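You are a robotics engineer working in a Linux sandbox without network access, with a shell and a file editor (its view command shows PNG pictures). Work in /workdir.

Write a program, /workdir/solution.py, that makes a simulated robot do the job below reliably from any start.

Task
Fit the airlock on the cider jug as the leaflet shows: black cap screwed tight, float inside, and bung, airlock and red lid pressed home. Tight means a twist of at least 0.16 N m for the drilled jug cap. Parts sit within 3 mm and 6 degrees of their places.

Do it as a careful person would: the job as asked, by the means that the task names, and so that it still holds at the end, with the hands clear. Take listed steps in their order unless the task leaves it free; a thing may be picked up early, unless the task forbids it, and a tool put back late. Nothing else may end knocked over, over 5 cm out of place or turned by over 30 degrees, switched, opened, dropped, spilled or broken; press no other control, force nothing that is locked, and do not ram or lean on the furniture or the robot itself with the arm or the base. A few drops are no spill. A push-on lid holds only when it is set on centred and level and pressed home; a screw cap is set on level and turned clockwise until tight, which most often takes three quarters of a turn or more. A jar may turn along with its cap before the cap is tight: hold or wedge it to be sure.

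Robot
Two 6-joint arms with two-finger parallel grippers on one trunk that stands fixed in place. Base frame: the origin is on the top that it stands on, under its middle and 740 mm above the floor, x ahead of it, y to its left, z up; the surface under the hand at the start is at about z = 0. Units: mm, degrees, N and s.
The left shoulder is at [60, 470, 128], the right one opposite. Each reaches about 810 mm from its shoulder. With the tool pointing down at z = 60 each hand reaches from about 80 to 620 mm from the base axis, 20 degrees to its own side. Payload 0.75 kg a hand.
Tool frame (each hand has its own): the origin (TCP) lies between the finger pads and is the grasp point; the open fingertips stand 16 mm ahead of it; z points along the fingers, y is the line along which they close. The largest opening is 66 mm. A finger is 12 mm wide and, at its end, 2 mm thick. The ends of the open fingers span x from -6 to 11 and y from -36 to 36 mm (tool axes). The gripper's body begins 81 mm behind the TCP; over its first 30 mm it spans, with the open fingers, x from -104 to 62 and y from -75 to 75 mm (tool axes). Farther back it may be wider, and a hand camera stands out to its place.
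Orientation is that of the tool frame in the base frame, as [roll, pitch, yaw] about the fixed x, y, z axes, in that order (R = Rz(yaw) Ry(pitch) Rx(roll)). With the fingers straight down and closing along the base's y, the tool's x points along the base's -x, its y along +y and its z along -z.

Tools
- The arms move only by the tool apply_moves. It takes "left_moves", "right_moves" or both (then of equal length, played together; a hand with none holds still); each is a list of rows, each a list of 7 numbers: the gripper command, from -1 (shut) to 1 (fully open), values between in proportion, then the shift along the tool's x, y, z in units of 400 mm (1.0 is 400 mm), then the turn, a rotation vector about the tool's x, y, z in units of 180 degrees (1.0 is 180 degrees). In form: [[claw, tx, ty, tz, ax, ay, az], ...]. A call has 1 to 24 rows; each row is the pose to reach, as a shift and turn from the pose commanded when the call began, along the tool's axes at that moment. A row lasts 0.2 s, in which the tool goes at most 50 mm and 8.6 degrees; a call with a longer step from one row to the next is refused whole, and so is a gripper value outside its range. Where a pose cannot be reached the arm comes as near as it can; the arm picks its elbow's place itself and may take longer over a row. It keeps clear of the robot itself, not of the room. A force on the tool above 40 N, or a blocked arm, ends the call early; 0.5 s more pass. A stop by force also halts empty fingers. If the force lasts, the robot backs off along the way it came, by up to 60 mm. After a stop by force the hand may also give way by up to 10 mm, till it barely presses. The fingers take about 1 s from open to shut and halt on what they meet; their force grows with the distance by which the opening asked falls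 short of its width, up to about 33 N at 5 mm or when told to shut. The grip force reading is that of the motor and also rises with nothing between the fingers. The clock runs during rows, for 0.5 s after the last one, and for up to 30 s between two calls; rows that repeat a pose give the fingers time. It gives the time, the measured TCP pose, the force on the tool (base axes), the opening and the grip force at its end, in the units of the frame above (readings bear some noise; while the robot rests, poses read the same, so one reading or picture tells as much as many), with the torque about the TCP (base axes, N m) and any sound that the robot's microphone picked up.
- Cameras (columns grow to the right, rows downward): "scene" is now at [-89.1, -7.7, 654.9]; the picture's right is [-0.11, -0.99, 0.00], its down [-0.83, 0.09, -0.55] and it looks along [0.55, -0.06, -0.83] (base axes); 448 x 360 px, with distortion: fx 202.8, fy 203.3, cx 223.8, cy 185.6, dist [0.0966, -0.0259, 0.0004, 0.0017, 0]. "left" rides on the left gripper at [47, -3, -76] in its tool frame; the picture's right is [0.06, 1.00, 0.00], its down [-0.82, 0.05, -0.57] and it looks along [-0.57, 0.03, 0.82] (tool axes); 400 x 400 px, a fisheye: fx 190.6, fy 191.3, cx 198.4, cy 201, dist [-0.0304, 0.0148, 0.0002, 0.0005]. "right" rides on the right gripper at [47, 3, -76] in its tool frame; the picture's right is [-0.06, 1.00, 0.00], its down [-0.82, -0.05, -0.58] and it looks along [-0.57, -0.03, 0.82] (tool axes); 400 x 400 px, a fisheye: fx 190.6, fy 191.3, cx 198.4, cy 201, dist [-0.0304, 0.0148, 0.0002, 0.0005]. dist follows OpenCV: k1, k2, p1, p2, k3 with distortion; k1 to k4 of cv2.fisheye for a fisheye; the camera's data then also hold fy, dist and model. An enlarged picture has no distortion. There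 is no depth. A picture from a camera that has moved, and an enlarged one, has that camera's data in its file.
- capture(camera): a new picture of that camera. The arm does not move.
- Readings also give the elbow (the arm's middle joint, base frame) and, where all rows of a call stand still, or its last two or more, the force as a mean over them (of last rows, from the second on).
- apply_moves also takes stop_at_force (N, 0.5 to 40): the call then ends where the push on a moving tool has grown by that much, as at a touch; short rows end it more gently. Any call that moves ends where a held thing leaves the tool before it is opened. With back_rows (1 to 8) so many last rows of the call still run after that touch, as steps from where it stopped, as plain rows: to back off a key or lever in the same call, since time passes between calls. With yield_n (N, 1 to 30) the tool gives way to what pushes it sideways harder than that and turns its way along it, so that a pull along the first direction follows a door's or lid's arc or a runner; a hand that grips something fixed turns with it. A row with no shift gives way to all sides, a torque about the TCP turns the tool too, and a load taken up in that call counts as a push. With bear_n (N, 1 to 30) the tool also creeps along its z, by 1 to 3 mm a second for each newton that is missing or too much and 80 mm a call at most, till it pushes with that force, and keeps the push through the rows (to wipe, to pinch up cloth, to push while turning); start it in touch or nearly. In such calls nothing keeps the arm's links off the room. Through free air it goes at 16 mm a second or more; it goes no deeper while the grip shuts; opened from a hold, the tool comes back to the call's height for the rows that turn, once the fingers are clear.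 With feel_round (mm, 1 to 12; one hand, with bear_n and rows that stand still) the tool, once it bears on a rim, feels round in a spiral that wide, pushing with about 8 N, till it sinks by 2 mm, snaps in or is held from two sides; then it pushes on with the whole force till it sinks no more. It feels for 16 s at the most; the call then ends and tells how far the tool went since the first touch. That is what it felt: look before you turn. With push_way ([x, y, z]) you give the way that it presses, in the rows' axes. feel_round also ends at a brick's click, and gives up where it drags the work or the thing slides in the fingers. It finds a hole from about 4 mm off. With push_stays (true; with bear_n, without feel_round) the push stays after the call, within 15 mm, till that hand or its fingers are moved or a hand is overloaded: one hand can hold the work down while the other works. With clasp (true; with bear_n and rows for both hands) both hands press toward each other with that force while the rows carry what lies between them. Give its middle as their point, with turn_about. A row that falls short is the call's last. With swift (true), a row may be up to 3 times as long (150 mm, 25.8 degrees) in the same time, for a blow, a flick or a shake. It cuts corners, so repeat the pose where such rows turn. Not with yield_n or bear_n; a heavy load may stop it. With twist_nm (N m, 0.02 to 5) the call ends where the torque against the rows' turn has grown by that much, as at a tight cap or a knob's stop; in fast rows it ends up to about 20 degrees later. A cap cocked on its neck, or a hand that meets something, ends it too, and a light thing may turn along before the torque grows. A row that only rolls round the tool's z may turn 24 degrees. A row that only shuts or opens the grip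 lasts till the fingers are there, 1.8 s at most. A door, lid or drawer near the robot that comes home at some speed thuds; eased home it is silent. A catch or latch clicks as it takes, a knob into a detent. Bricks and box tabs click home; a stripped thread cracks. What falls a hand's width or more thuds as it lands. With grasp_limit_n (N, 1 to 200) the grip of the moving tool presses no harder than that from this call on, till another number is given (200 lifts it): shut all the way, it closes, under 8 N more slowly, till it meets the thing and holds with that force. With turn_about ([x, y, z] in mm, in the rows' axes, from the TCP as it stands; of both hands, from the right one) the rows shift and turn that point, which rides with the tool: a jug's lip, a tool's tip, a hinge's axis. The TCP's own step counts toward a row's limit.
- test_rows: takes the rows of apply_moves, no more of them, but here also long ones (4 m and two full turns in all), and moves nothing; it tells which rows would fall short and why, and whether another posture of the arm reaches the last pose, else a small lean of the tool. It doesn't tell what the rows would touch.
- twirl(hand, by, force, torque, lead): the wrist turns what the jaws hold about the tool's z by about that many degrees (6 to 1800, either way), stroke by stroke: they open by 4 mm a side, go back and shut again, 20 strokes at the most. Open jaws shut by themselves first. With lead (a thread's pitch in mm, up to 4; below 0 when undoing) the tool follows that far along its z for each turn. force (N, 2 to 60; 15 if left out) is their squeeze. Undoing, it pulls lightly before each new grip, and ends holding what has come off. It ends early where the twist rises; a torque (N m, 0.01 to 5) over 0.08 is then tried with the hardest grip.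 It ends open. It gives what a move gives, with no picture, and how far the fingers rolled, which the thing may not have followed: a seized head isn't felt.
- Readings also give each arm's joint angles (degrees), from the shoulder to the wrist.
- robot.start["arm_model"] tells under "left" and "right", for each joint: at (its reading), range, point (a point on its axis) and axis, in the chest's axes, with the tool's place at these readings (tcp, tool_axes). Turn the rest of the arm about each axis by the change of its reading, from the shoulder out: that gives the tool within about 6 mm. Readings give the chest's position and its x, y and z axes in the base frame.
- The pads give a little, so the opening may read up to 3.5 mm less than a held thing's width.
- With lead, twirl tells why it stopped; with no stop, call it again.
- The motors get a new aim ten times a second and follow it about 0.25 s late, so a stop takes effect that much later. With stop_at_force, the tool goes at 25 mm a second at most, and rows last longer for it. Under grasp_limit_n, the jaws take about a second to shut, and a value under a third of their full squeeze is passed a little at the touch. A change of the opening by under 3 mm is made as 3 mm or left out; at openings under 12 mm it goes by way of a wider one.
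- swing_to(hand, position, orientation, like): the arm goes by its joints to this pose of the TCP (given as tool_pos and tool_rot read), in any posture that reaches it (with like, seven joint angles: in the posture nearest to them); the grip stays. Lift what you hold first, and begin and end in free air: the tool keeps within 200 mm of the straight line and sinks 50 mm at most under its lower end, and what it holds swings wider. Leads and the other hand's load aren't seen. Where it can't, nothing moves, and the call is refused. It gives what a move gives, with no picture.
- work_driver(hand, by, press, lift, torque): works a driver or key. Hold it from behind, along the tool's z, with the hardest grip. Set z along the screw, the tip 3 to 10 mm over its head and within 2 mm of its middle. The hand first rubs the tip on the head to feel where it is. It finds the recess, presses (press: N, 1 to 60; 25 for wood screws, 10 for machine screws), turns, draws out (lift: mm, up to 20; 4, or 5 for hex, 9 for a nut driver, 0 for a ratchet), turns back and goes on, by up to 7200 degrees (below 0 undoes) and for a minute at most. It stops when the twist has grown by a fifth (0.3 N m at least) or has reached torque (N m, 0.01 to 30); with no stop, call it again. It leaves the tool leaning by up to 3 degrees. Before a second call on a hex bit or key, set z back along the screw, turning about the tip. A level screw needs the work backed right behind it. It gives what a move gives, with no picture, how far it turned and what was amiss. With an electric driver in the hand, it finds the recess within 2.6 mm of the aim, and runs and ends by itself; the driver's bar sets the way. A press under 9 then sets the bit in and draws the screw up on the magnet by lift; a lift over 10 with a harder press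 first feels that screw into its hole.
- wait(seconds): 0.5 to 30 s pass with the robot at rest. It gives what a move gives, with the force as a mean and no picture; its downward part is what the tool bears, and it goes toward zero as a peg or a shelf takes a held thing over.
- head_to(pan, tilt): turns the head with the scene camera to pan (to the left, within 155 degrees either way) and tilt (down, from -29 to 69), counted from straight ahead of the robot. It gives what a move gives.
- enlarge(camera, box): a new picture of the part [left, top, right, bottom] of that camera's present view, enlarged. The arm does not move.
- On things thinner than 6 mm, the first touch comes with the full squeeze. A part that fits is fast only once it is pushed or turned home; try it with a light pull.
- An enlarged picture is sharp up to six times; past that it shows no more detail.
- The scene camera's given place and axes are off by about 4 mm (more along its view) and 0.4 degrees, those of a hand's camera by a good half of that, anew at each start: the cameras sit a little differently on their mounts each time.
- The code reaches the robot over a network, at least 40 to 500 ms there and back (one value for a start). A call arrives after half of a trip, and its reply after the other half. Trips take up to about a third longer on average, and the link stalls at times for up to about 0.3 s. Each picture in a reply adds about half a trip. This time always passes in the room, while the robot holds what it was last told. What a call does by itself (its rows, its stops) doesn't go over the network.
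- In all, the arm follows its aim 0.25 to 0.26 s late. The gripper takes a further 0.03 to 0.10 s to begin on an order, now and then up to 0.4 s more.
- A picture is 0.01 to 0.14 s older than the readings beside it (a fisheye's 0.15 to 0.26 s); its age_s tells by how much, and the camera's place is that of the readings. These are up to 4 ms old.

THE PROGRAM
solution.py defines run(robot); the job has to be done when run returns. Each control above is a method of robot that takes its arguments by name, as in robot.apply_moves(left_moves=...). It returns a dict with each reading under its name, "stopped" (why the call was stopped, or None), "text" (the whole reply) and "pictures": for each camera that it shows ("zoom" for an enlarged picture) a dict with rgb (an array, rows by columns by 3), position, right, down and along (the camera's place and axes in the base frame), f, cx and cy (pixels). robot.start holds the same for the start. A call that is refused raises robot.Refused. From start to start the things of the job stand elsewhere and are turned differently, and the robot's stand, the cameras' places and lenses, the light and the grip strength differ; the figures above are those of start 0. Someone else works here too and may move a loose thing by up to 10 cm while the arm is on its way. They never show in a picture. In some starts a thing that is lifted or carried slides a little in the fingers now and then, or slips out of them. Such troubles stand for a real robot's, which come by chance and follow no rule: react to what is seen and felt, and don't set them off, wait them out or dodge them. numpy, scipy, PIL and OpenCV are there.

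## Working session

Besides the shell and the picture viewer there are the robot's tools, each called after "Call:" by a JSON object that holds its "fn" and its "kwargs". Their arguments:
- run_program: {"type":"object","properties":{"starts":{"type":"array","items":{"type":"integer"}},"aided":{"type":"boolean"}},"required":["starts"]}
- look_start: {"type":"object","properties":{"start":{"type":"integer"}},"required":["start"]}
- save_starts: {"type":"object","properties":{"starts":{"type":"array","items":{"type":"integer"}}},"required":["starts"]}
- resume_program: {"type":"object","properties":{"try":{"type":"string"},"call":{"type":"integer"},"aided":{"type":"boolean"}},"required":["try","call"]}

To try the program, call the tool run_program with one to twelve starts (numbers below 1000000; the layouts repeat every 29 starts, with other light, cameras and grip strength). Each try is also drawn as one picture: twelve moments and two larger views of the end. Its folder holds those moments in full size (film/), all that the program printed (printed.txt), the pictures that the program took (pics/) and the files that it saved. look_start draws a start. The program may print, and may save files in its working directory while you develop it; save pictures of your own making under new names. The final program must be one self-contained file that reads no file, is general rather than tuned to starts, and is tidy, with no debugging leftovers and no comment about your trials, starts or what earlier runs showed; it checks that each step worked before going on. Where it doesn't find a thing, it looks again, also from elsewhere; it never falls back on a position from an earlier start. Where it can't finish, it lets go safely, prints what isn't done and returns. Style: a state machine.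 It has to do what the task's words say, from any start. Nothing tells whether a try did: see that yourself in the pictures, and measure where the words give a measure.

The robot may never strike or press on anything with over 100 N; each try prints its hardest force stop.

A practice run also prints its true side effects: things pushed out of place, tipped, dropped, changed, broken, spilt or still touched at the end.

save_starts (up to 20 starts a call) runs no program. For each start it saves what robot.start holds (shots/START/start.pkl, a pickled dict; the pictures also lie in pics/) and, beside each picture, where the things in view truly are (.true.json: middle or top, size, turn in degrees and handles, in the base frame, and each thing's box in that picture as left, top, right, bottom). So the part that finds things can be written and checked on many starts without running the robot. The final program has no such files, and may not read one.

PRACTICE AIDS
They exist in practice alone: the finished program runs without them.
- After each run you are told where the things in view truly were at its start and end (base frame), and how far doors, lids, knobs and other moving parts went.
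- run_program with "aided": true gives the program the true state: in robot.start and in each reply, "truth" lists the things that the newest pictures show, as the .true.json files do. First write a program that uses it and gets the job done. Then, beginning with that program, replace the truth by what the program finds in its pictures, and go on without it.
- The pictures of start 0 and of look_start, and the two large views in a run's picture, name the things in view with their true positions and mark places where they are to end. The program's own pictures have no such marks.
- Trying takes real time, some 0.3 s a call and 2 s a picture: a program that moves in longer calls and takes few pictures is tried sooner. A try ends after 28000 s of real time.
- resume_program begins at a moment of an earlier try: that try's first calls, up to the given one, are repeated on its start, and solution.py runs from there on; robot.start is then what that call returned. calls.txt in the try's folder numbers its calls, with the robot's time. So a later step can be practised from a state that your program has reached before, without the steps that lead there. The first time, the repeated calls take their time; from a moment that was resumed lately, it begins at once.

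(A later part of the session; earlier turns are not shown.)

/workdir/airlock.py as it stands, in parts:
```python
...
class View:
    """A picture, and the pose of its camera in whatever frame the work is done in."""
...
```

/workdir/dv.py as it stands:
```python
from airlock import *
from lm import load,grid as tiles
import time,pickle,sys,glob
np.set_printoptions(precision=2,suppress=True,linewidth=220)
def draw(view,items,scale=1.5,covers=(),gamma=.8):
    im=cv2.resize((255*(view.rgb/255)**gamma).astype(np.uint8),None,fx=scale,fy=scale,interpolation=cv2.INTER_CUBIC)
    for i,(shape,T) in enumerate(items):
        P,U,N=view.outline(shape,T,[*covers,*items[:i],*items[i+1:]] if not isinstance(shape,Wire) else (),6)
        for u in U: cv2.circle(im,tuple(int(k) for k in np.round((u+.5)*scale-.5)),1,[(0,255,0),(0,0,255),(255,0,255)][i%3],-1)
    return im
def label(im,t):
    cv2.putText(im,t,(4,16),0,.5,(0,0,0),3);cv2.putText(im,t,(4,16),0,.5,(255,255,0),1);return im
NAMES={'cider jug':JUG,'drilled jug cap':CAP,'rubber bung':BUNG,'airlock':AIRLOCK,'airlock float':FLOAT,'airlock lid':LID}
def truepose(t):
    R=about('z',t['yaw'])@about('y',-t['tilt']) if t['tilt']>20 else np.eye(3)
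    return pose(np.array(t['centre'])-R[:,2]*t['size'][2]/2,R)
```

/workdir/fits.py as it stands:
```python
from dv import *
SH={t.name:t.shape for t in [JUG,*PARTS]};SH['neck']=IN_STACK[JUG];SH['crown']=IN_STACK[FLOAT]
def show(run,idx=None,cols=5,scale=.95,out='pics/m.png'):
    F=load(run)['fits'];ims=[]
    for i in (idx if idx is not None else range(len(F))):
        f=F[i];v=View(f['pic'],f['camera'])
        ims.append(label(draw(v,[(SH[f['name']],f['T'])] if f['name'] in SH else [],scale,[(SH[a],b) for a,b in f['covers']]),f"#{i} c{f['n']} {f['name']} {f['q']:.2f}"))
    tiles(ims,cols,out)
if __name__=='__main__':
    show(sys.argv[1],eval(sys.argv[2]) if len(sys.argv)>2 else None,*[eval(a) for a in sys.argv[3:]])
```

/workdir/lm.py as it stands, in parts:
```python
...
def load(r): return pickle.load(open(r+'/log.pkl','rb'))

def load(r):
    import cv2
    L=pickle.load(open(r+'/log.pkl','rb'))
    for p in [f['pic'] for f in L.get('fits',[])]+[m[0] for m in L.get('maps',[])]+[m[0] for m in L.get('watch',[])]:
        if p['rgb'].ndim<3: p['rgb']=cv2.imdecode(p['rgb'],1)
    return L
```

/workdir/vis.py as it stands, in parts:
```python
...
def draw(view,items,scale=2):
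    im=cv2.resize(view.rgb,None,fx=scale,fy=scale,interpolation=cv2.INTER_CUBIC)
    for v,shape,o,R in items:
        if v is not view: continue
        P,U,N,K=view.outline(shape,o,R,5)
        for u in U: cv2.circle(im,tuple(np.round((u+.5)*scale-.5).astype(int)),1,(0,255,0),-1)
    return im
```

View /workdir/pics/m.png

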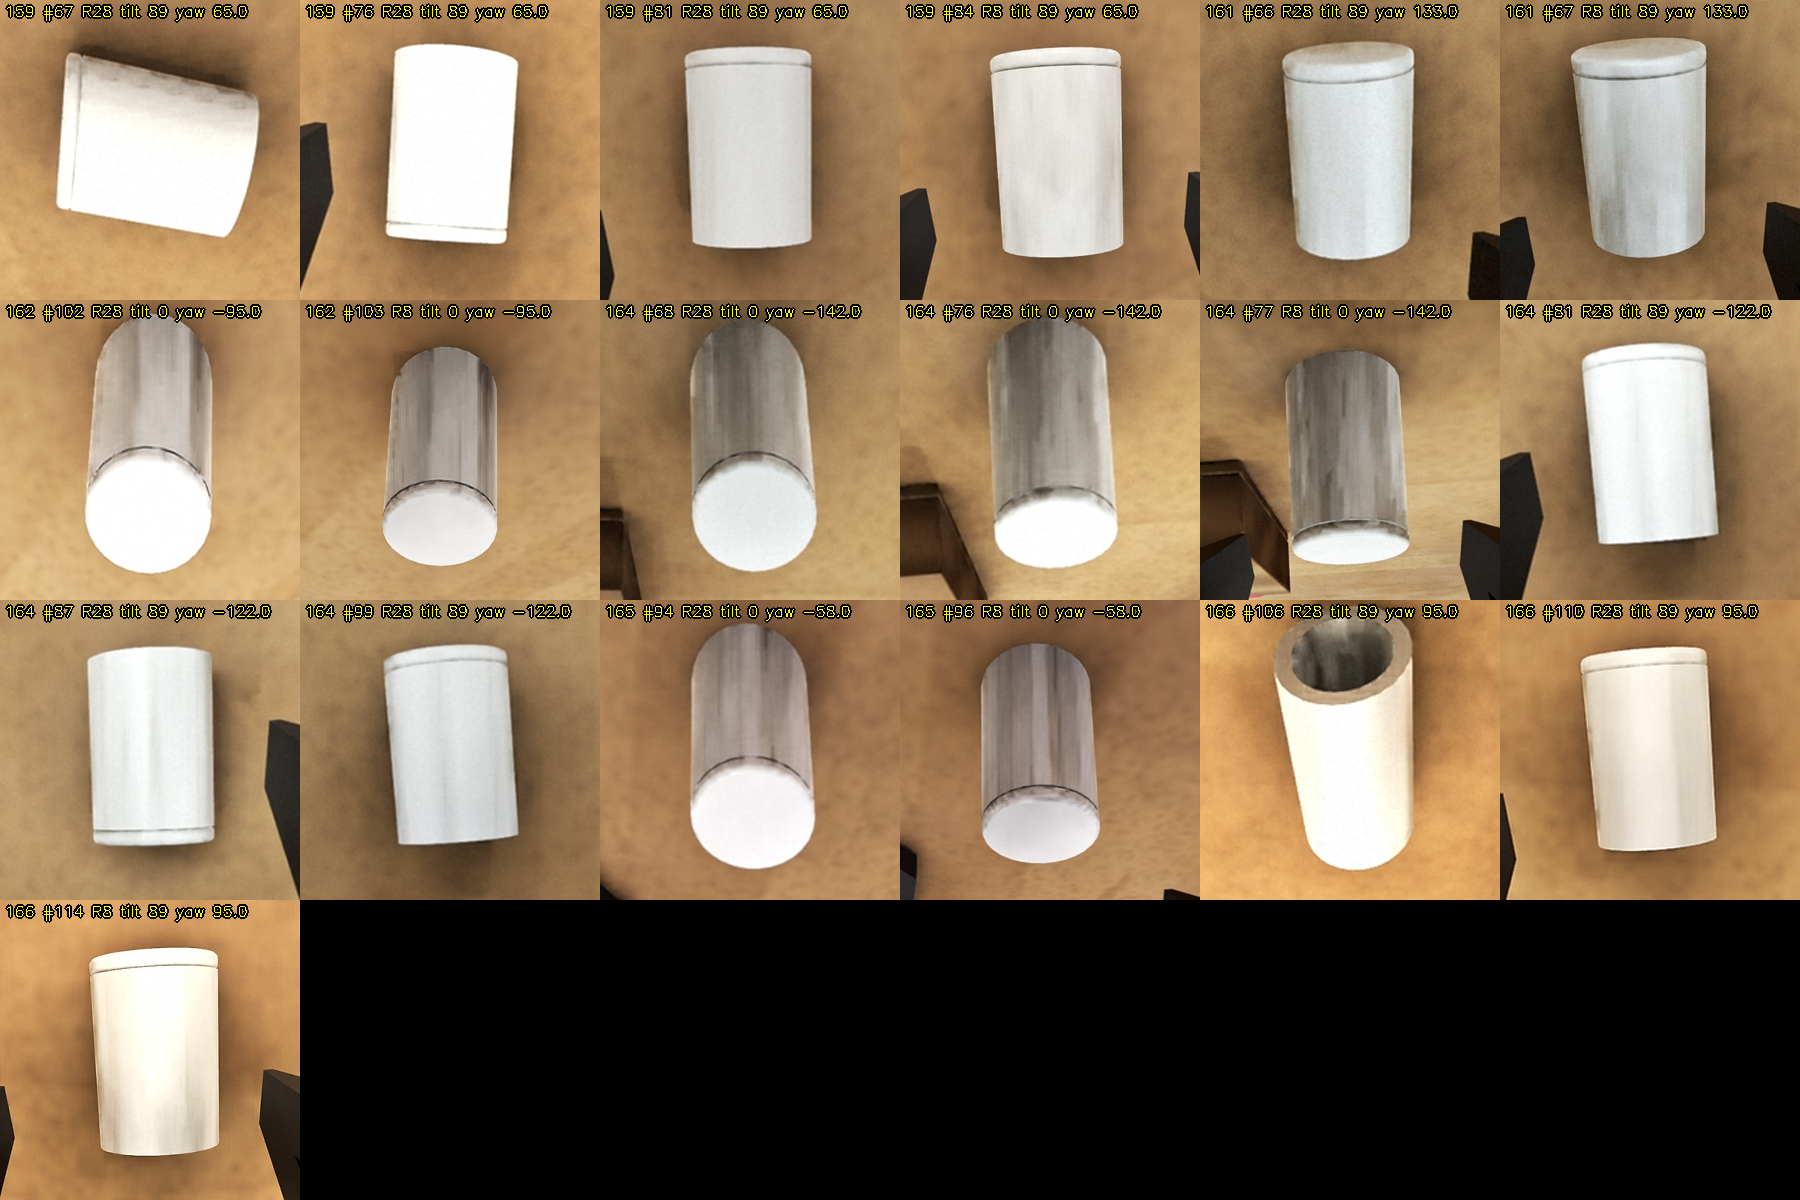

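```bash
cd /workdir && sed -n '/> plan       lid/,$p' runs/022_start162/log.txt | grep -v -E "map#.*(jug|block)|watch" | cut -c1-140 | head -70; python3 - <<'E'
from fits import *
F=load('runs/022_start162')['fits'];best={}
for i,f in enumerate(F):
    if i>117 and (f['n'] not in best or f['q']>best[f['n']][1]['q']): best[f['n']]=(i,f)
ims=[label(draw(View(f['pic'],f['camera']),[(SH[f['name']],f['T'])],.9),f"#{i} c{f['n']} {f['name']} {f['q']:.2f}") for i,f in list(best.values())[:20]]
tiles(ims,5,'pics/m.png')
E
```

```text
> plan       lid l c551 t814 gap 44.3 F [-1.5  3.8 -3.1] q [-44.  12.  46.   4.  88.  -5.]
> pick       lid l c551 t814 gap 44.3 F [-1.5  3.8 -3.1] q [-44.  12.  46.   4.  88.  -5.]
   fit#118 c559 red lid q=0.93 shift [ 3.5  2.3 -5.3] tilt [ 0.9 -0.3 -0. ]
   fit#119 c561 red lid q=0.85 shift [0.1 0.8 0.9] tilt [ 0.2 -0.8 -0. ]
   TROUBLE pick c567: Trouble('the red lid is not in the fingers')
> back_off   lid l c567 t837 gap 0.0 F [ 0.4 -1.9 -4.5] q [-62.  51.  44.   3.  45.  -5.] off [ -30.7 -284.6 -219.5]
> survey     lid l c571 t843 gap 62.3 F [-8.5 15.7 -3.3] q [-62.  53.  26.   3.  66.  -5.]
   map#7 red lid @0 (array([ 401., -141.,    6.]), array([0., 0., 1.]))
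> plan       lid l c580 t852 gap 62.3 F [ 0.  -0.5 -4.8] q [ 31. -35.  94.  -0. 107.   0.]
> pick       lid l c580 t852 gap 62.3 F [ 0.  -0.5 -4.8] q [ 31. -35.  94.  -0. 107.   0.]
   fit#120 c594 red lid q=0.94 shift [ 1.6 -0.  -0.8] tilt [ 0.6 -0.4 -0. ]
   fit#121 c594 red lid q=0.59 shift [  4.2  -3.4 -12.1] tilt [-7.5 -5.3 -9.7]
   fit#122 c594 red lid q=0.59 shift [  4.2  -3.4 -12.1] tilt [7.5 5.3 9.7]
   fit#123 c594 red lid q=0.59 shift [  4.2  -3.6 -12.3] tilt [-3.9 -3.5  9.8]
   fit#124 c594 red lid q=0.59 shift [  4.2  -3.6 -12.4] tilt [ 3.9  3.5 -9.8]
   fit#125 c594 red lid q=0.93 shift [ 1.6  0.  -0.7] tilt [ 0.8 -0.4 -0. ]
   fit#126 c594 red lid q=0.94 shift [ 1.6  0.  -0.7] tilt [-0.9  0.5  0. ]
   fit#127 c596 red lid q=0.84 shift [-0.1  0.7  0.4] tilt [ 0.4 -0.4 -0. ]
   fit#128 c603 red lid q=0.76 shift [0.4 0.4 0.4] tilt [ 0.2  0.3 -0. ]
> carry      lid l c603 t886 gap 41.0 F [ 0.6 -1.4 -4.9] q [-62.  50.  47.   2.  44.  -4.] off [ -28.6 -278.6 -223.5]
   DROPPED red lid from [ 399. -136.   91.]
   TROUBLE carry c611: Trouble('the red lid is not in the fingers')
> back_off   lid l c611 t898 gap 0.0 F [ 6.9 -6.8  5.1] q [-45.   5.  61.   4.  74.  -6.] off [-1.4 -1.2 46.3]
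> survey     lid l c614 t903 gap 62.3 F [-6.4  7.2 -9.9] q [-45.   8.  49.   5.  84.  -6.]
   map#8 red lid @0 (array([ 329., -165.,    6.]), array([0., 0., 1.]))
> plan       lid l c622 t908 gap 62.3 F [4.  0.5 5.3] q [ 32. -35.  94.  -0. 106.   1.]
> pick       lid l c622 t908 gap 62.3 F [4.  0.5 5.3] q [ 32. -35.  94.  -0. 106.   1.]
   fit#129 c630 red lid q=0.86 shift [2.  0.1 0.2] tilt [-0.3  0.3 -0. ]
   fit#130 c630 red lid q=0.74 shift [  7.7  -8.9 -25.7] tilt [4.4 3.9 2.1]
   fit#131 c630 red lid q=0.74 shift [  7.7  -8.9 -25.7] tilt [-4.4 -3.9 -2.1]
   fit#132 c630 red lid q=0.72 shift [  6.8  -6.6 -22.6] tilt [-4.  -2.5  0.2]
   fit#133 c630 red lid q=0.72 shift [  6.8  -6.5 -22.6] tilt [ 4.   2.5 -0.2]
   fit#134 c630 red lid q=0.86 shift [ 2.2 -0.1 -0. ] tilt [-0.5  0.5 -0. ]
   fit#135 c630 red lid q=0.88 shift [ 2.1 -0.   0. ] tilt [ 0.4 -0.5  0. ]
   fit#136 c632 red lid q=0.95 shift [ 0.4  0.6 -0.2] tilt [-0.3  0.3 -0. ]
   fit#137 c637 red lid q=0.68 shift [ 2.8 -2.  -0.2] tilt [ 0.4 -0.5 -0. ]
> carry      lid l c637 t936 gap 41.4 F [ 1.1 -1.3 -5.8] q [-69.  48.  53.  10.  41. -16.] off [ -89.7 -300.2 -261.5]
   fit#138 c639 red lid q=0.67 shift [-3.8  1.4  1.4] tilt [ 0.5 -0.3 -0. ]
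   fit#139 c640 airlock q=0.92 shift [-3.2 -1.8  2.5] tilt [-0.5  0.5 -0. ]
> set_on     lid l c640 t942 gap 41.0 F [ 7.6 -7.9  5.4] q [-45.   3.  66.   4.  71.  -7.] off [-4.4  1.4 44.3]
   fit#140 c645 airlock q=0.91 shift [ 0.7 -0.1 -0. ] tilt [-0.4  0.3 -0. ]
   fit#141 c650 red lid q=0.69 shift [ 7.1 -5.3 -2.9] tilt [-0.5  0.6  0. ]
   fit#142 c651 airlock q=0.75 shift [-0.   0.4  0.4] tilt [-0.6  0.5 -0. ]
   fit#143 c663 airlock q=0.85 shift [ 0.5 -0.4  0.3] tilt [-0.5  0.3 -0. ]
   fit#144 c668 red lid q=0.74 shift [ 0.3 -0.2 -0.1] tilt [-0.1  0.  -0. ]
   fit#145 c669 airlock q=0.80 shift [ 0.3 -0.4  0. ] tilt [-0.6  0.3 -0. ]
   fit#146 c680 airlock q=0.87 shift [ 0.6 -0.5 -0.5] tilt [-0.2  0.1 -0. ]
   fit#147 c685 red lid q=0.74 shift [ 3.5 -2.6 -2.4] tilt [ 0.5 -0.5 -0. ]
   fit#148 c686 airlock q=0.79 shift [ 0.1 -0.   0.6] tilt [-0.5  0.3 -0. ]
   fit#149 c698 airlock q=0.86 shift [ 0.6 -0.5 -0.6] tilt [-0.2  0.1 -0. ]
   fit#150 c703 red lid q=0.73 shift [ 0.1 -0.1 -0.1] tilt [-0.1  0.   0. ]
   fit#151 c704 airlock q=0.76 shift [-0.2  0.5  0.8] tilt [-0.5  0.3 -0. ]
   fit#152 c716 airlock q=0.85 shift [ 0.6 -0.5 -0.8] tilt [-0.2  0.1 -0. ]
   fit#153 c721 red lid q=0.68 shift [ 0.1 -0.1 -0. ] tilt [-0.  0. -0.]
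   fit#154 c722 airlock q=0.78 shift [ 0.2 -0.1  0.4] tilt [-0.4  0.3 -0. ]
   fit#155 c733 airlock q=0.89 shift [ 0.2 -0.8 -0.6] tilt [-0.1  0.1 -0. ]
   fit#156 c738 red lid q=0.69 shift [-0.  0.  0.] tilt [-0.  0. -0.]
   fit#157 c739 airlock q=0.75 shift [0.1 0.7 0.6] tilt [-0.5  0.3 -0. ]
   TROUBLE set_on c746: Trouble('the red lid does not go in')
> back_off   lid l c746 t1071 gap 41.0 F [-6.9  4.3 -6.2] q [-45.  -2.  74.   3.  66.  -6.] off [-5.2  1.4 27.3]
> survey     lid l c748 t1074 gap 41.0 F [-4.8  6.6 -8.4] q [-45.   0.  64.   4.  75.  -7.] off [-10.3   8.   64.7]
> plan       lid l c756 t1080 gap 41.0 F [3.4 0.7 5.3] q [ 32. -35.  94.  -1. 106.   1.] off [-199.3  434.2   23.7]
> carry      lid l c756 t1080 gap 41.0 F [3.4 0.7 5.3] q [ 32. -35.  94.  -1. 106.   1.] off [-199.3  434.2   23.7]
   fit#158 c758 red lid q=0.69 shift [-0.  0.  0.] tilt [-0. -0. -0.]
   fit#159 c759 airlock q=0.88 shift [-0.2 -0.2 -0.6] tilt [-0.1  0.1 -0. ]
> set_on     lid l c759 t1089 gap 41.0 F [-4.1  6.9 -5.3] q [-44.  -0.  68.   4.  71.  -6.] off [-2.4  6.9 50.6]
   fit#160 c764 airlock q=0.87 shift [-0.  -0.   0.2] tilt [-0.1  0.1 -0. ]
   fit#161 c769 red lid q=0.69 shift [ 0. -0. -0.] tilt [-0. -0. -0.]
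   fit#162 c770 airlock q=0.81 shift [-0.   0.6  0.4] tilt [-0.4  0.3 -0. ]
   fit#163 c781 airlock q=0.84 shift [ 0.2 -0.1 -0.2] tilt [-0.3  0.2 -0. ]
```

View /workdir/pics/m.png

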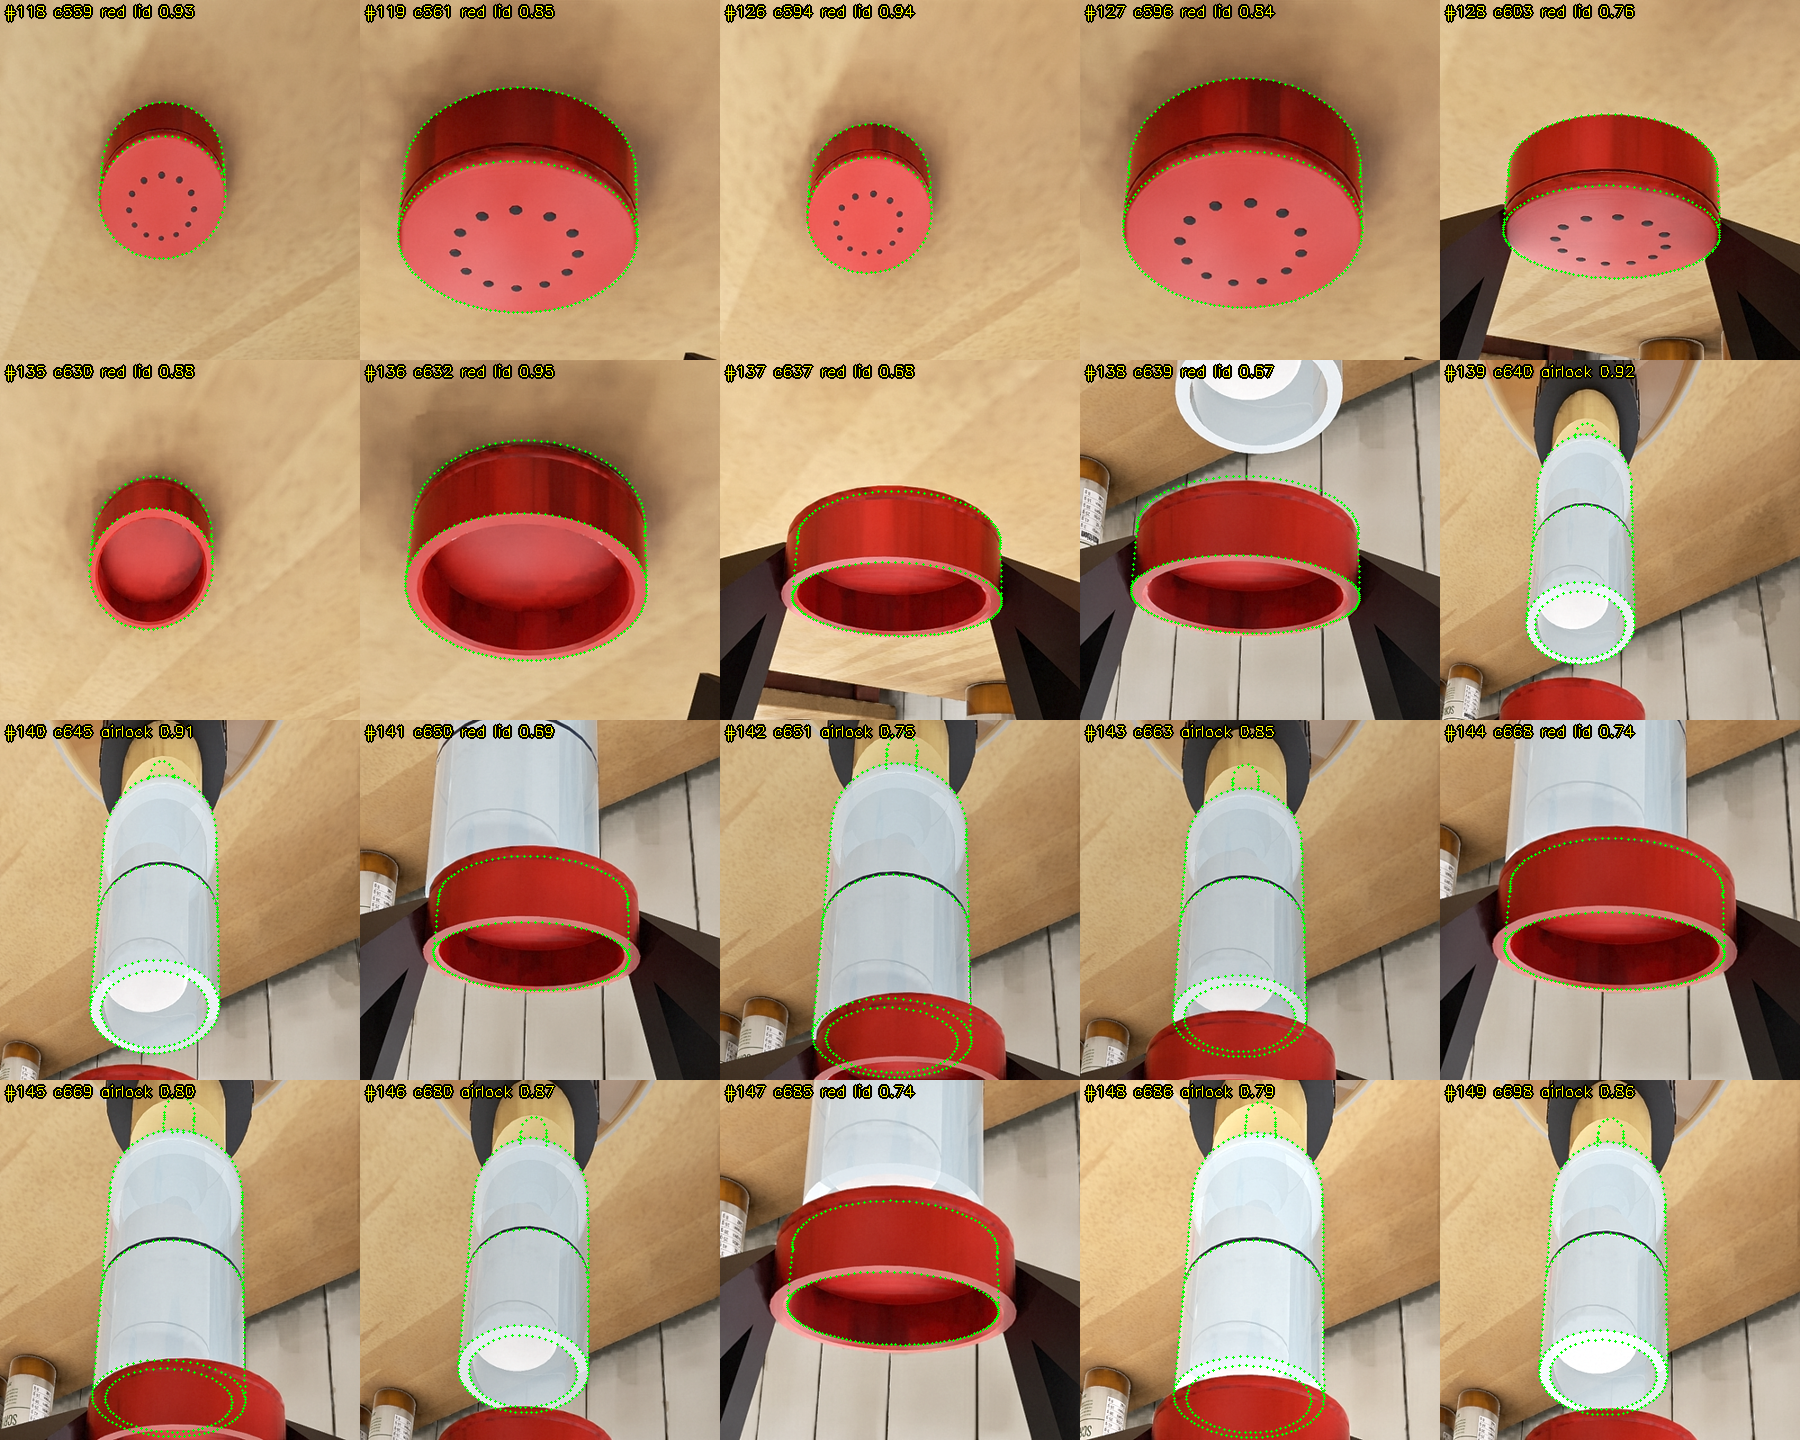

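```bash
cd /workdir && wc -l src/*.py && cat src/a_geometry.py src/b_shapes.py src/c_vision.py
```

```text
   86 src/a_geometry.py
  105 src/b_shapes.py
  151 src/c_vision.py
  237 src/d_arm.py
   72 src/e_room.py
  146 src/f_survey.py
  573 src/g_job.py
 1370 total
"""Fit an airlock on a cider jug: cap, bung, airlock, float and lid, in the leaflet's order.

Lengths are in mm, angles in degrees, forces in N. A pose is a 4 x 4 matrix. The frame of a
thing has its origin in the middle of its lower end, and its z along its axis.
"""
from collections import namedtuple
from dataclasses import dataclass

import cv2
import numpy as np
from scipy.spatial.transform import Rotation

UP = np.array([0., 0., 1.])
inv, norm = np.linalg.inv, np.linalg.norm


class Trouble(Exception):
    """A step did not work out; the message tells how."""


# ---------------------------------------------------------------- geometry

def unit(vectors):
    return vectors / norm(vectors, axis=-1, keepdims=True)


def turn(vector):
    return Rotation.from_rotvec(np.radians(vector)).as_matrix()


def turn_of(rotation):
    return np.degrees(Rotation.from_matrix(rotation).as_rotvec())


def about(axis, angle):
    """Rotations about 'y' or 'z', one for each angle."""
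    c, s = np.cos(np.radians(angle)), np.sin(np.radians(angle))
    o, i = np.zeros_like(c), np.ones_like(c)
    rows = [[c, o, s], [o, i, o], [-s, o, c]] if axis == 'y' else [[c, -s, o], [s, c, o], [o, o, i]]
    return np.moveaxis(np.array(rows), (0, 1), (-2, -1))


def pose(position=(0, 0, 0), rotation=np.eye(3)):
    shape = np.broadcast_shapes(np.shape(position)[:-1], np.shape(rotation)[:-2])
    result = np.zeros(shape + (4, 4))
    result[..., :3, :3], result[..., :3, 3], result[..., 3, 3] = rotation, position, 1
    return result


def spin(angle):
    return pose(rotation=about('z', angle))


def raised(poses, height):
    return pose(np.multiply.outer(height, UP)) @ poses


def put(poses, points):
    """Points, given in the frame of each pose, in the outer frame."""
    return np.atleast_2d(points) @ np.swapaxes(poses[..., :3, :3], -1, -2) + poses[..., None, :3, 3]


def nudged(start, change, pivot):
    """A pose shifted by change[:3] and tilted by change[3:5] about a point on its axis."""
    tilt = pose(pivot * UP, turn([change[3], change[4], 0])) @ pose(-pivot * UP)
    return pose(change[:3]) @ start @ tilt


def angle_between(a, b):
    return np.degrees(np.arccos(np.clip(unit(a) @ unit(b), -1, 1)))


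def grid(*axes):
    return np.stack(np.meshgrid(*axes, indexing='ij'), -1).reshape(-1, len(axes)).astype(float)


def span(reach, step):
    return step * np.arange(-(reach // step), reach // step + 1)


def lattice(reach):
    """Shifts that fill a box, and the step between them."""
    step = max(1.5, np.prod(reach) ** (1 / 3) / 6)
    return grid(*[span(r, step) for r in reach]), step


# ---------------------------------------------------------------- the things

class Shape:
    """A body of revolution. Its outer profile, its bore and its rings are (height, radius) pairs."""

    def __init__(self, outer, rings, bore=((0, 0),)):
        self.outer, self.rings, self.bore = np.array(outer, float), rings, np.array(bore, float)
        self.sides = [(a, b) for a, b in zip(outer, outer[1:]) if b[0] - a[0] > 2]
        self.top, self.radius = self.outer[-1, 0], self.outer[:, 1].max()
        self.middle = (self.outer[0, 0] + self.top) / 2

    def hides(self, points, eye):
        """Which points the body hides from the eye; all in its own frame."""
        depths = np.r_[np.arange(.5, 8, .75), np.arange(8, 2 * self.radius + self.top - self.outer[0, 0], 2.)]
        rays = points[:, None] + unit(eye - points)[:, None] * depths[:, None]
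        z, r = rays[..., 2], np.hypot(rays[..., 0], rays[..., 1])
        outer = np.minimum(*[np.interp(z + skin, *self.outer.T, left=0, right=0) for skin in (-.25, .25)])
        bore = np.maximum(*[np.interp(z + skin, *self.bore.T) for skin in (-.25, .25)])
        return ((r < outer - .25) & (r > bore + .25 * (bore > 0))).any(1)

    def swollen(self, where, by):
        """A pose that also makes the body larger all round."""
        scale = np.diag([1 + by / self.radius, 1 + by / self.radius, 1 + by / self.middle, 1])
        return where @ pose(-by * UP) @ scale

    def edges(self, eye, step):
        """Points and tangents of the rings and flanks that the eye sees."""
        points, tangents = [], []
        for z, r in self.rings:
            a = np.linspace(0, 2 * np.pi, int(np.clip(2 * np.pi * r / step, 12, 140)), endpoint=False)
            points.append(np.c_[r * np.cos(a), r * np.sin(a), z + 0 * a])
            tangents.append(np.c_[-np.sin(a), np.cos(a), 0 * a])
        for (z0, r0), (z1, r1) in self.sides:
            grazing = (r0 + (r1 - r0) / (z1 - z0) * (eye[2] - z0)) / max(norm(eye[:2]), 1e-6)
            for way in (-1, 1) if abs(grazing) < 1 else ():
                a = np.arctan2(eye[1], eye[0]) + way * np.arccos(grazing)
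                ends = np.array([[r * np.cos(a), r * np.sin(a), z] for z, r in ((z0, r0), (z1, r1))])
                line, tangent = dotted(*ends, step)
                points.append(line)
                tangents.append(tangent)
        points, tangents = np.concatenate(points), np.concatenate(tangents)
        seen = ~self.hides(points, eye)
        return points[seen], tangents[seen]


class Wire:
    """An outline made of open or closed runs of straight edges."""
    middle = 0

    def __init__(self, *runs):
        self.top = np.max(runs, (0, 1))[2]
        self.edge_ends = [ends for run in np.array(runs, float) for ends in zip(run, run[1:])]

    def edges(self, eye, step):
        return [np.concatenate(column) for column in zip(*[dotted(a, b, step) for a, b in self.edge_ends])]


def fingertips(opening):
    """The outline of the two fingertips, in the tool frame."""
    corners = np.array([(16, 16.8, -20), (8.6, 1.5, 16), (8.6, 0, 16), (-1.4, 0, 16), (-14.2, 3.6, -20)])
    return Wire(*[(corners + [0, opening / 2, 0]) * [1, way, 1] for way in (-1, 1)])


def dotted(start, end, step):
    count = int(np.clip(norm(end - start) / step, 2, 50))
    along = (np.arange(count)[:, None] + .5) / count
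    return start + (end - start) * along, np.tile(unit(end - start), (count, 1))


@dataclass(eq=False)
class Thing:
    name: str
    shape: Shape
    mark: tuple          # what tells it on the table: a colour, and the width and height of that patch
    rests: tuple = (0,)  # the tilts at which it can rest on the table, the usual one first
    seat: float = 0      # height of its lower end over the table when it is fitted
    entry: float = 0     # how far over its seat it can first meet what lies beneath
    low: float = 0       # how far down it the fingertips reach when it stands
    waist: float = 0     # where the pads take it when it lies
    fixing: str = ''     # the state that makes it fast


JUG = Thing('jug', Shape([(0, 61.8), (3, 63), (128, 63), (159, 57.5), (182, 42), (206.5, 16.6), (232, 16.9)],
                         [(0, 61.8), (206.5, 16.4), (232, 17.15), (232, 13)], [(205, 0), (206, 13)]), ('amber', 110, 50))
BLOCK = Thing('block', Wire(*[[(35, 35, z), (35, -35, z), (-35, -35, z), (-35, 35, z), (35, 35, z)] for z in (0, 26)]),
              ('hole', 10, 26))
CAP = Thing('black cap', Shape([(0, 21), (16, 21)], [(0, 21), (0, 18), (16, 21), (16, 9.15)], [(12.5, 18), (12.6, 9.15)]),
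            ('dark', 38, 8), (0, 180, 90), seat=219, entry=13, low=4, waist=8, fixing='screw')
BUNG = Thing('bung', Shape([(0, 8.9), (10, 8.9), (10.01, 13.5), (26, 13.5)],
                           [(0, 8.9), (10, 13.5), (26, 13.5), (26, 6.1), (24.5, 4.5)], [(24.5, 4.5), (26, 6.1)]),
             ('uneven', 30, 18), (0, 90, 180), seat=225, entry=10, low=13, waist=21, fixing='press')
AIRLOCK = Thing('airlock', Shape([(0, 4.4), (18.3, 4.4), (18.31, 6.9), (34.3, 6.9), (34.31, 18), (96, 18)],
                                 [(1, 4.4), (18.3, 6.9), (34.3, 18), (66.5, 18), (96, 18), (96, 15)], [(40, 0), (41, 15)]),
                ('pale', 50, 18), (90, 180), seat=233, entry=18, low=50, waist=58, fixing='press')
FLOAT = Thing('float', Shape([(0, 12), (36, 12)], [(0, 12), (36, 12)]),
              ('pale', 26, 18), (0, 90, 180), seat=283, entry=46, low=25, waist=30, fixing='let_in')
LID = Thing('red lid', Shape([(0, 21), (13, 21)], [(0, 21), (13, 21)]),
            ('red', 38, 7), (0, 180, 90), seat=319, entry=10, low=2.5, waist=7, fixing='press')
PARTS = [CAP, BUNG, AIRLOCK, FLOAT, LID]
# What the hand sights of each thing in the stack: of the jug its neck, of the float its top.
IN_STACK = {part: part.shape for part in PARTS} | {
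    JUG: Shape([(206.5, 16.6), (232, 16.9)], [(206.5, 16.4), (232, 17.15), (232, 13)], [(0, 13)]),
    FLOAT: Shape([(35, 12), (36, 12)], [(36, 12)])}


# ---------------------------------------------------------------- seeing

def camera_of(picture):
    return pose(picture['position'], np.column_stack([picture[key] for key in ('right', 'down', 'along')]))


class View:
    """A picture, and the pose of its camera in whatever frame the work is done in."""

    def __init__(self, picture, camera, scale=1.):
        self.picture, self.camera, self.eye, self.scale = picture, camera, camera[:3, 3], scale
        self.rgb = cv2.resize(picture['rgb'], None, fx=scale, fy=scale, interpolation=cv2.INTER_AREA)
        smooth = cv2.GaussianBlur(self.rgb.astype(np.float32), (0, 0), .9)
        level = cv2.GaussianBlur(smooth.mean(2), (0, 0), 2)[..., None] + 40
        self.gradient = [cv2.Sobel(smooth, -1, *order) / 8 / level for order in ((1, 0), (0, 1))]

    def pixels(self, points):
        lens = self.picture
        x, y, z = np.moveaxis((points - self.eye) @ self.camera[:3, :3], -1, 0)
        if lens.get('model') == 'fisheye':
            r = np.hypot(x, y) + 1e-9
            angle = np.arctan2(r, z)
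            stretch = angle * np.polyval([*lens['dist'][::-1], 1], angle ** 2) / r
            x, y = x * stretch, y * stretch
        else:
            k1, k2, p1, p2, k3 = lens.get('dist', np.zeros(5))
            x, y = x / np.maximum(z, 1), y / np.maximum(z, 1)
            r2 = x * x + y * y
            stretch = np.polyval([k3, k2, k1, 1], np.minimum(r2, 2.2))
            x, y = (x * stretch + 2 * p1 * x * y + p2 * (r2 + 2 * x * x),
                    y * stretch + 2 * p2 * x * y + p1 * (r2 + 2 * y * y))
        pixels = np.stack([lens['cx'] + lens['f'] * x, lens['cy'] + lens.get('fy', lens['f']) * y], -1)
        return (pixels + .5) * self.scale - .5

    def cropped(self, point, reach):
        """The part of an enlarged view that lies within `reach` mm of a point."""
        half = reach * self.pixels_per_mm(point)
        (left, top), (right, bottom) = (self.pixels(point) + [[-half], [half]]).clip(0).astype(int)
        lens = self.picture
        return View(dict(lens, rgb=self.rgb[top:bottom, left:right], cx=lens['cx'] - left, cy=lens['cy'] - top), self.camera)

    def shows(self, pixels):
        inside = ((pixels > 2) & (pixels < np.array(self.rgb.shape[1::-1]) - 3)).all(-1)
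        if self.picture.get('model') == 'fisheye':
            inside &= norm(pixels - len(self.rgb) / 2, axis=-1) < .48 * len(self.rgb)
        return inside

    def pixels_per_mm(self, point):
        return self.scale * self.picture['f'] / max((point - self.eye) @ self.camera[:3, 2], .5 * norm(point - self.eye))

    @staticmethod
    def sample(image, pixels):
        return cv2.remap(image, pixels.astype(np.float32), None, cv2.INTER_LINEAR)

    def outline(self, shape, where, others=(), spacing=4):
        """The points of a shape's edges that show, with their pixels and the edges' normals there."""
        step = spacing / self.pixels_per_mm(put(where, shape.middle * UP)[0])
        points, tangents = shape.edges(put(inv(where), self.eye)[0], step)
        pixels = self.pixels(put(where, points))
        along = unit(self.pixels(put(where, points + .1 * tangents)) - pixels + 1e-9)
        seen = self.shows(pixels)
        for other, place in others:
            seen &= ~other.hides(put(inv(place) @ where, points), put(inv(place), self.eye)[0])
        return points[seen], pixels[seen], along[seen, ::-1] * [-1, 1]

    @staticmethod
    def contrast(gx, gy, nx, ny):
        """The part of the colour gradient that runs along a normal rather than across it."""
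        return np.maximum(norm(gx * nx + gy * ny, axis=-1) - norm(gy * nx - gx * ny, axis=-1), 0)

    def scan(self, shape, where, shifts, step, covers=()):
        """How well the outline meets edges at each shift of its pose; the shifts lie `step` apart."""
        scale = min(1., 3 / step / self.pixels_per_mm(put(where, shape.middle * UP)[0]))
        coarse = View(self.picture, self.camera, scale)
        points, _, normals = coarse.outline(shape, where, covers, 2.5)
        if len(points) < 8:
            return np.zeros(len(shifts))
        maps = []
        for a in np.arange(12) * np.pi / 12:
            edge = self.contrast(*coarse.gradient, np.cos(a), np.sin(a)).astype(np.float32) ** 2
            maps.append(cv2.GaussianBlur(cv2.dilate(edge / (edge + .02 ** 2), np.ones((2, 2))), (0, 0), .8))
        way = np.round(np.arctan2(normals[:, 1], normals[:, 0]) * 12 / np.pi).astype(int) % 12
        pixels = coarse.pixels(put(where, points) + shifts[:, None])
        shown = coarse.shows(pixels)
        column, row = np.moveaxis((pixels + 1).astype(int) * shown[..., None], -1, 0)
        return (np.array(maps)[way, row, column] * shown).mean(1)

    def nearest_edges(self, pixels, normals, width):
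        """How far along each normal the likeliest edge lies, and how surely it is one."""
        steps = span(np.ceil(2.5 * width + 1), .5)
        track = pixels[:, None] + normals[:, None] * steps[:, None]
        edge = self.contrast(*[self.sample(g, track) for g in self.gradient], *normals.T[..., None, None])
        before, here, after = edge[:, :-2], edge[:, 1:-1], edge[:, 2:]
        sure = ((here > before) & (here >= after)) * here ** 2 / (here ** 2 + .015 ** 2)
        offset = steps[1:-1] + .25 * np.clip((before - after) / np.minimum(before - 2 * here + after, -1e-9), -1, 1)
        best = (sure * here ** .25 * np.exp(-.5 * (steps[1:-1] / 1.3 / width) ** 2)).argmax(1)
        return offset[np.arange(len(best)), best], sure[np.arange(len(best)), best]

    def align(self, model, spread, start=None, covers=(), widths=(6, 4, 3, 2, 1.5, 1, 1)):
        """Fit the numbers of a model, which gives (shape, pose) pairs, to the picture's edges.

        Gives the numbers and, for each shape, the share of its outline that lies on an edge.
        """
        numbers = np.zeros(len(spread)) if start is None else np.array(start, float)
        prior = np.diag(np.array(spread, float) ** -2)
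        for width in widths:
            items, varied = model(numbers), [model(numbers + .01 * e) for e in np.eye(len(numbers))]
            rows = []
            for i, (shape, where) in enumerate(items):
                points, pixels, normals = self.outline(shape, where, [*covers, *items[:i], *items[i + 1:]])
                if len(points) < 8:
                    return numbers, np.zeros(len(items))
                slopes = [((self.pixels(put(v[i][1], points)) - pixels) * normals).sum(1) / .01 for v in varied]
                rows.append((np.transpose(slopes), *self.nearest_edges(pixels, normals, width)))
            slope, offset, sure = map(np.concatenate, zip(*rows))
            change = np.zeros(len(numbers))
            for slack in (3, 2, 1, 1, 1, 1):
                weight = sure / 4 / (1 + ((offset - slope @ change) / (.7 * width * slack)) ** 2) ** 2
                change = np.linalg.solve(slope.T * weight @ slope + prior, slope.T * weight @ offset - prior @ numbers)
            numbers = numbers + change
        return numbers, np.array([np.mean(s * (np.abs(o - j @ change) < 1.5)) for j, o, s in rows])

    def locate(self, shape, guess, reach, tilt, covers=(), squash=1.):
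        """The pose of a shape within `reach` (mm along each axis) of a guess, and the quality of the fit.

        A soft thing is squashed along its y, to about the given share of its width.
        """
        def model(numbers):
            return [(shape, nudged(guess, numbers, shape.middle) @ np.diag([1, squash + numbers[5], 1, 1]))]

        shifts, step = lattice(reach)
        scores = self.scan(shape, model(np.zeros(6))[0][1], shifts, step, covers)
        fits, shift = [], np.zeros(3)
        while len(fits) < 12 and scores.max() >= 0:
            numbers, (quality,) = self.align(model, [*reach, tilt, tilt, .03 if squash < 1 else 1e-5], [*shift, 0, 0, 0], covers)
            fits.append((quality - .003 * norm(numbers[:3]), nudged(guess, numbers, shape.middle), quality))
            if len(fits) > 2 and max(fit[0] for fit in fits) > .75:
                break
            shift = shifts[scores.argmax()]
            scores = np.where(norm(shifts - shift, axis=1) < 1.5 * step, -1, scores)
        return max(fits, key=lambda fit: fit[0])[1:]

    def likeliest(self, shape, fit, guesses, reach):
        """A fit, or one near another guess if that explains clearly more of the picture's edges."""
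        scores = [self.scan(shape, guess, *lattice(reach)).max() for guess in guesses]
        fits = [fit] + [self.locate(shape, guesses[best], reach, 6) for best in np.argsort(scores)[-6:]]
        evidence = np.array([(quality - .45) * len(self.outline(shape, where)[0]) for where, quality in fits])
        evidence[0] *= 1.15
        return fits[evidence.argmax()]
```

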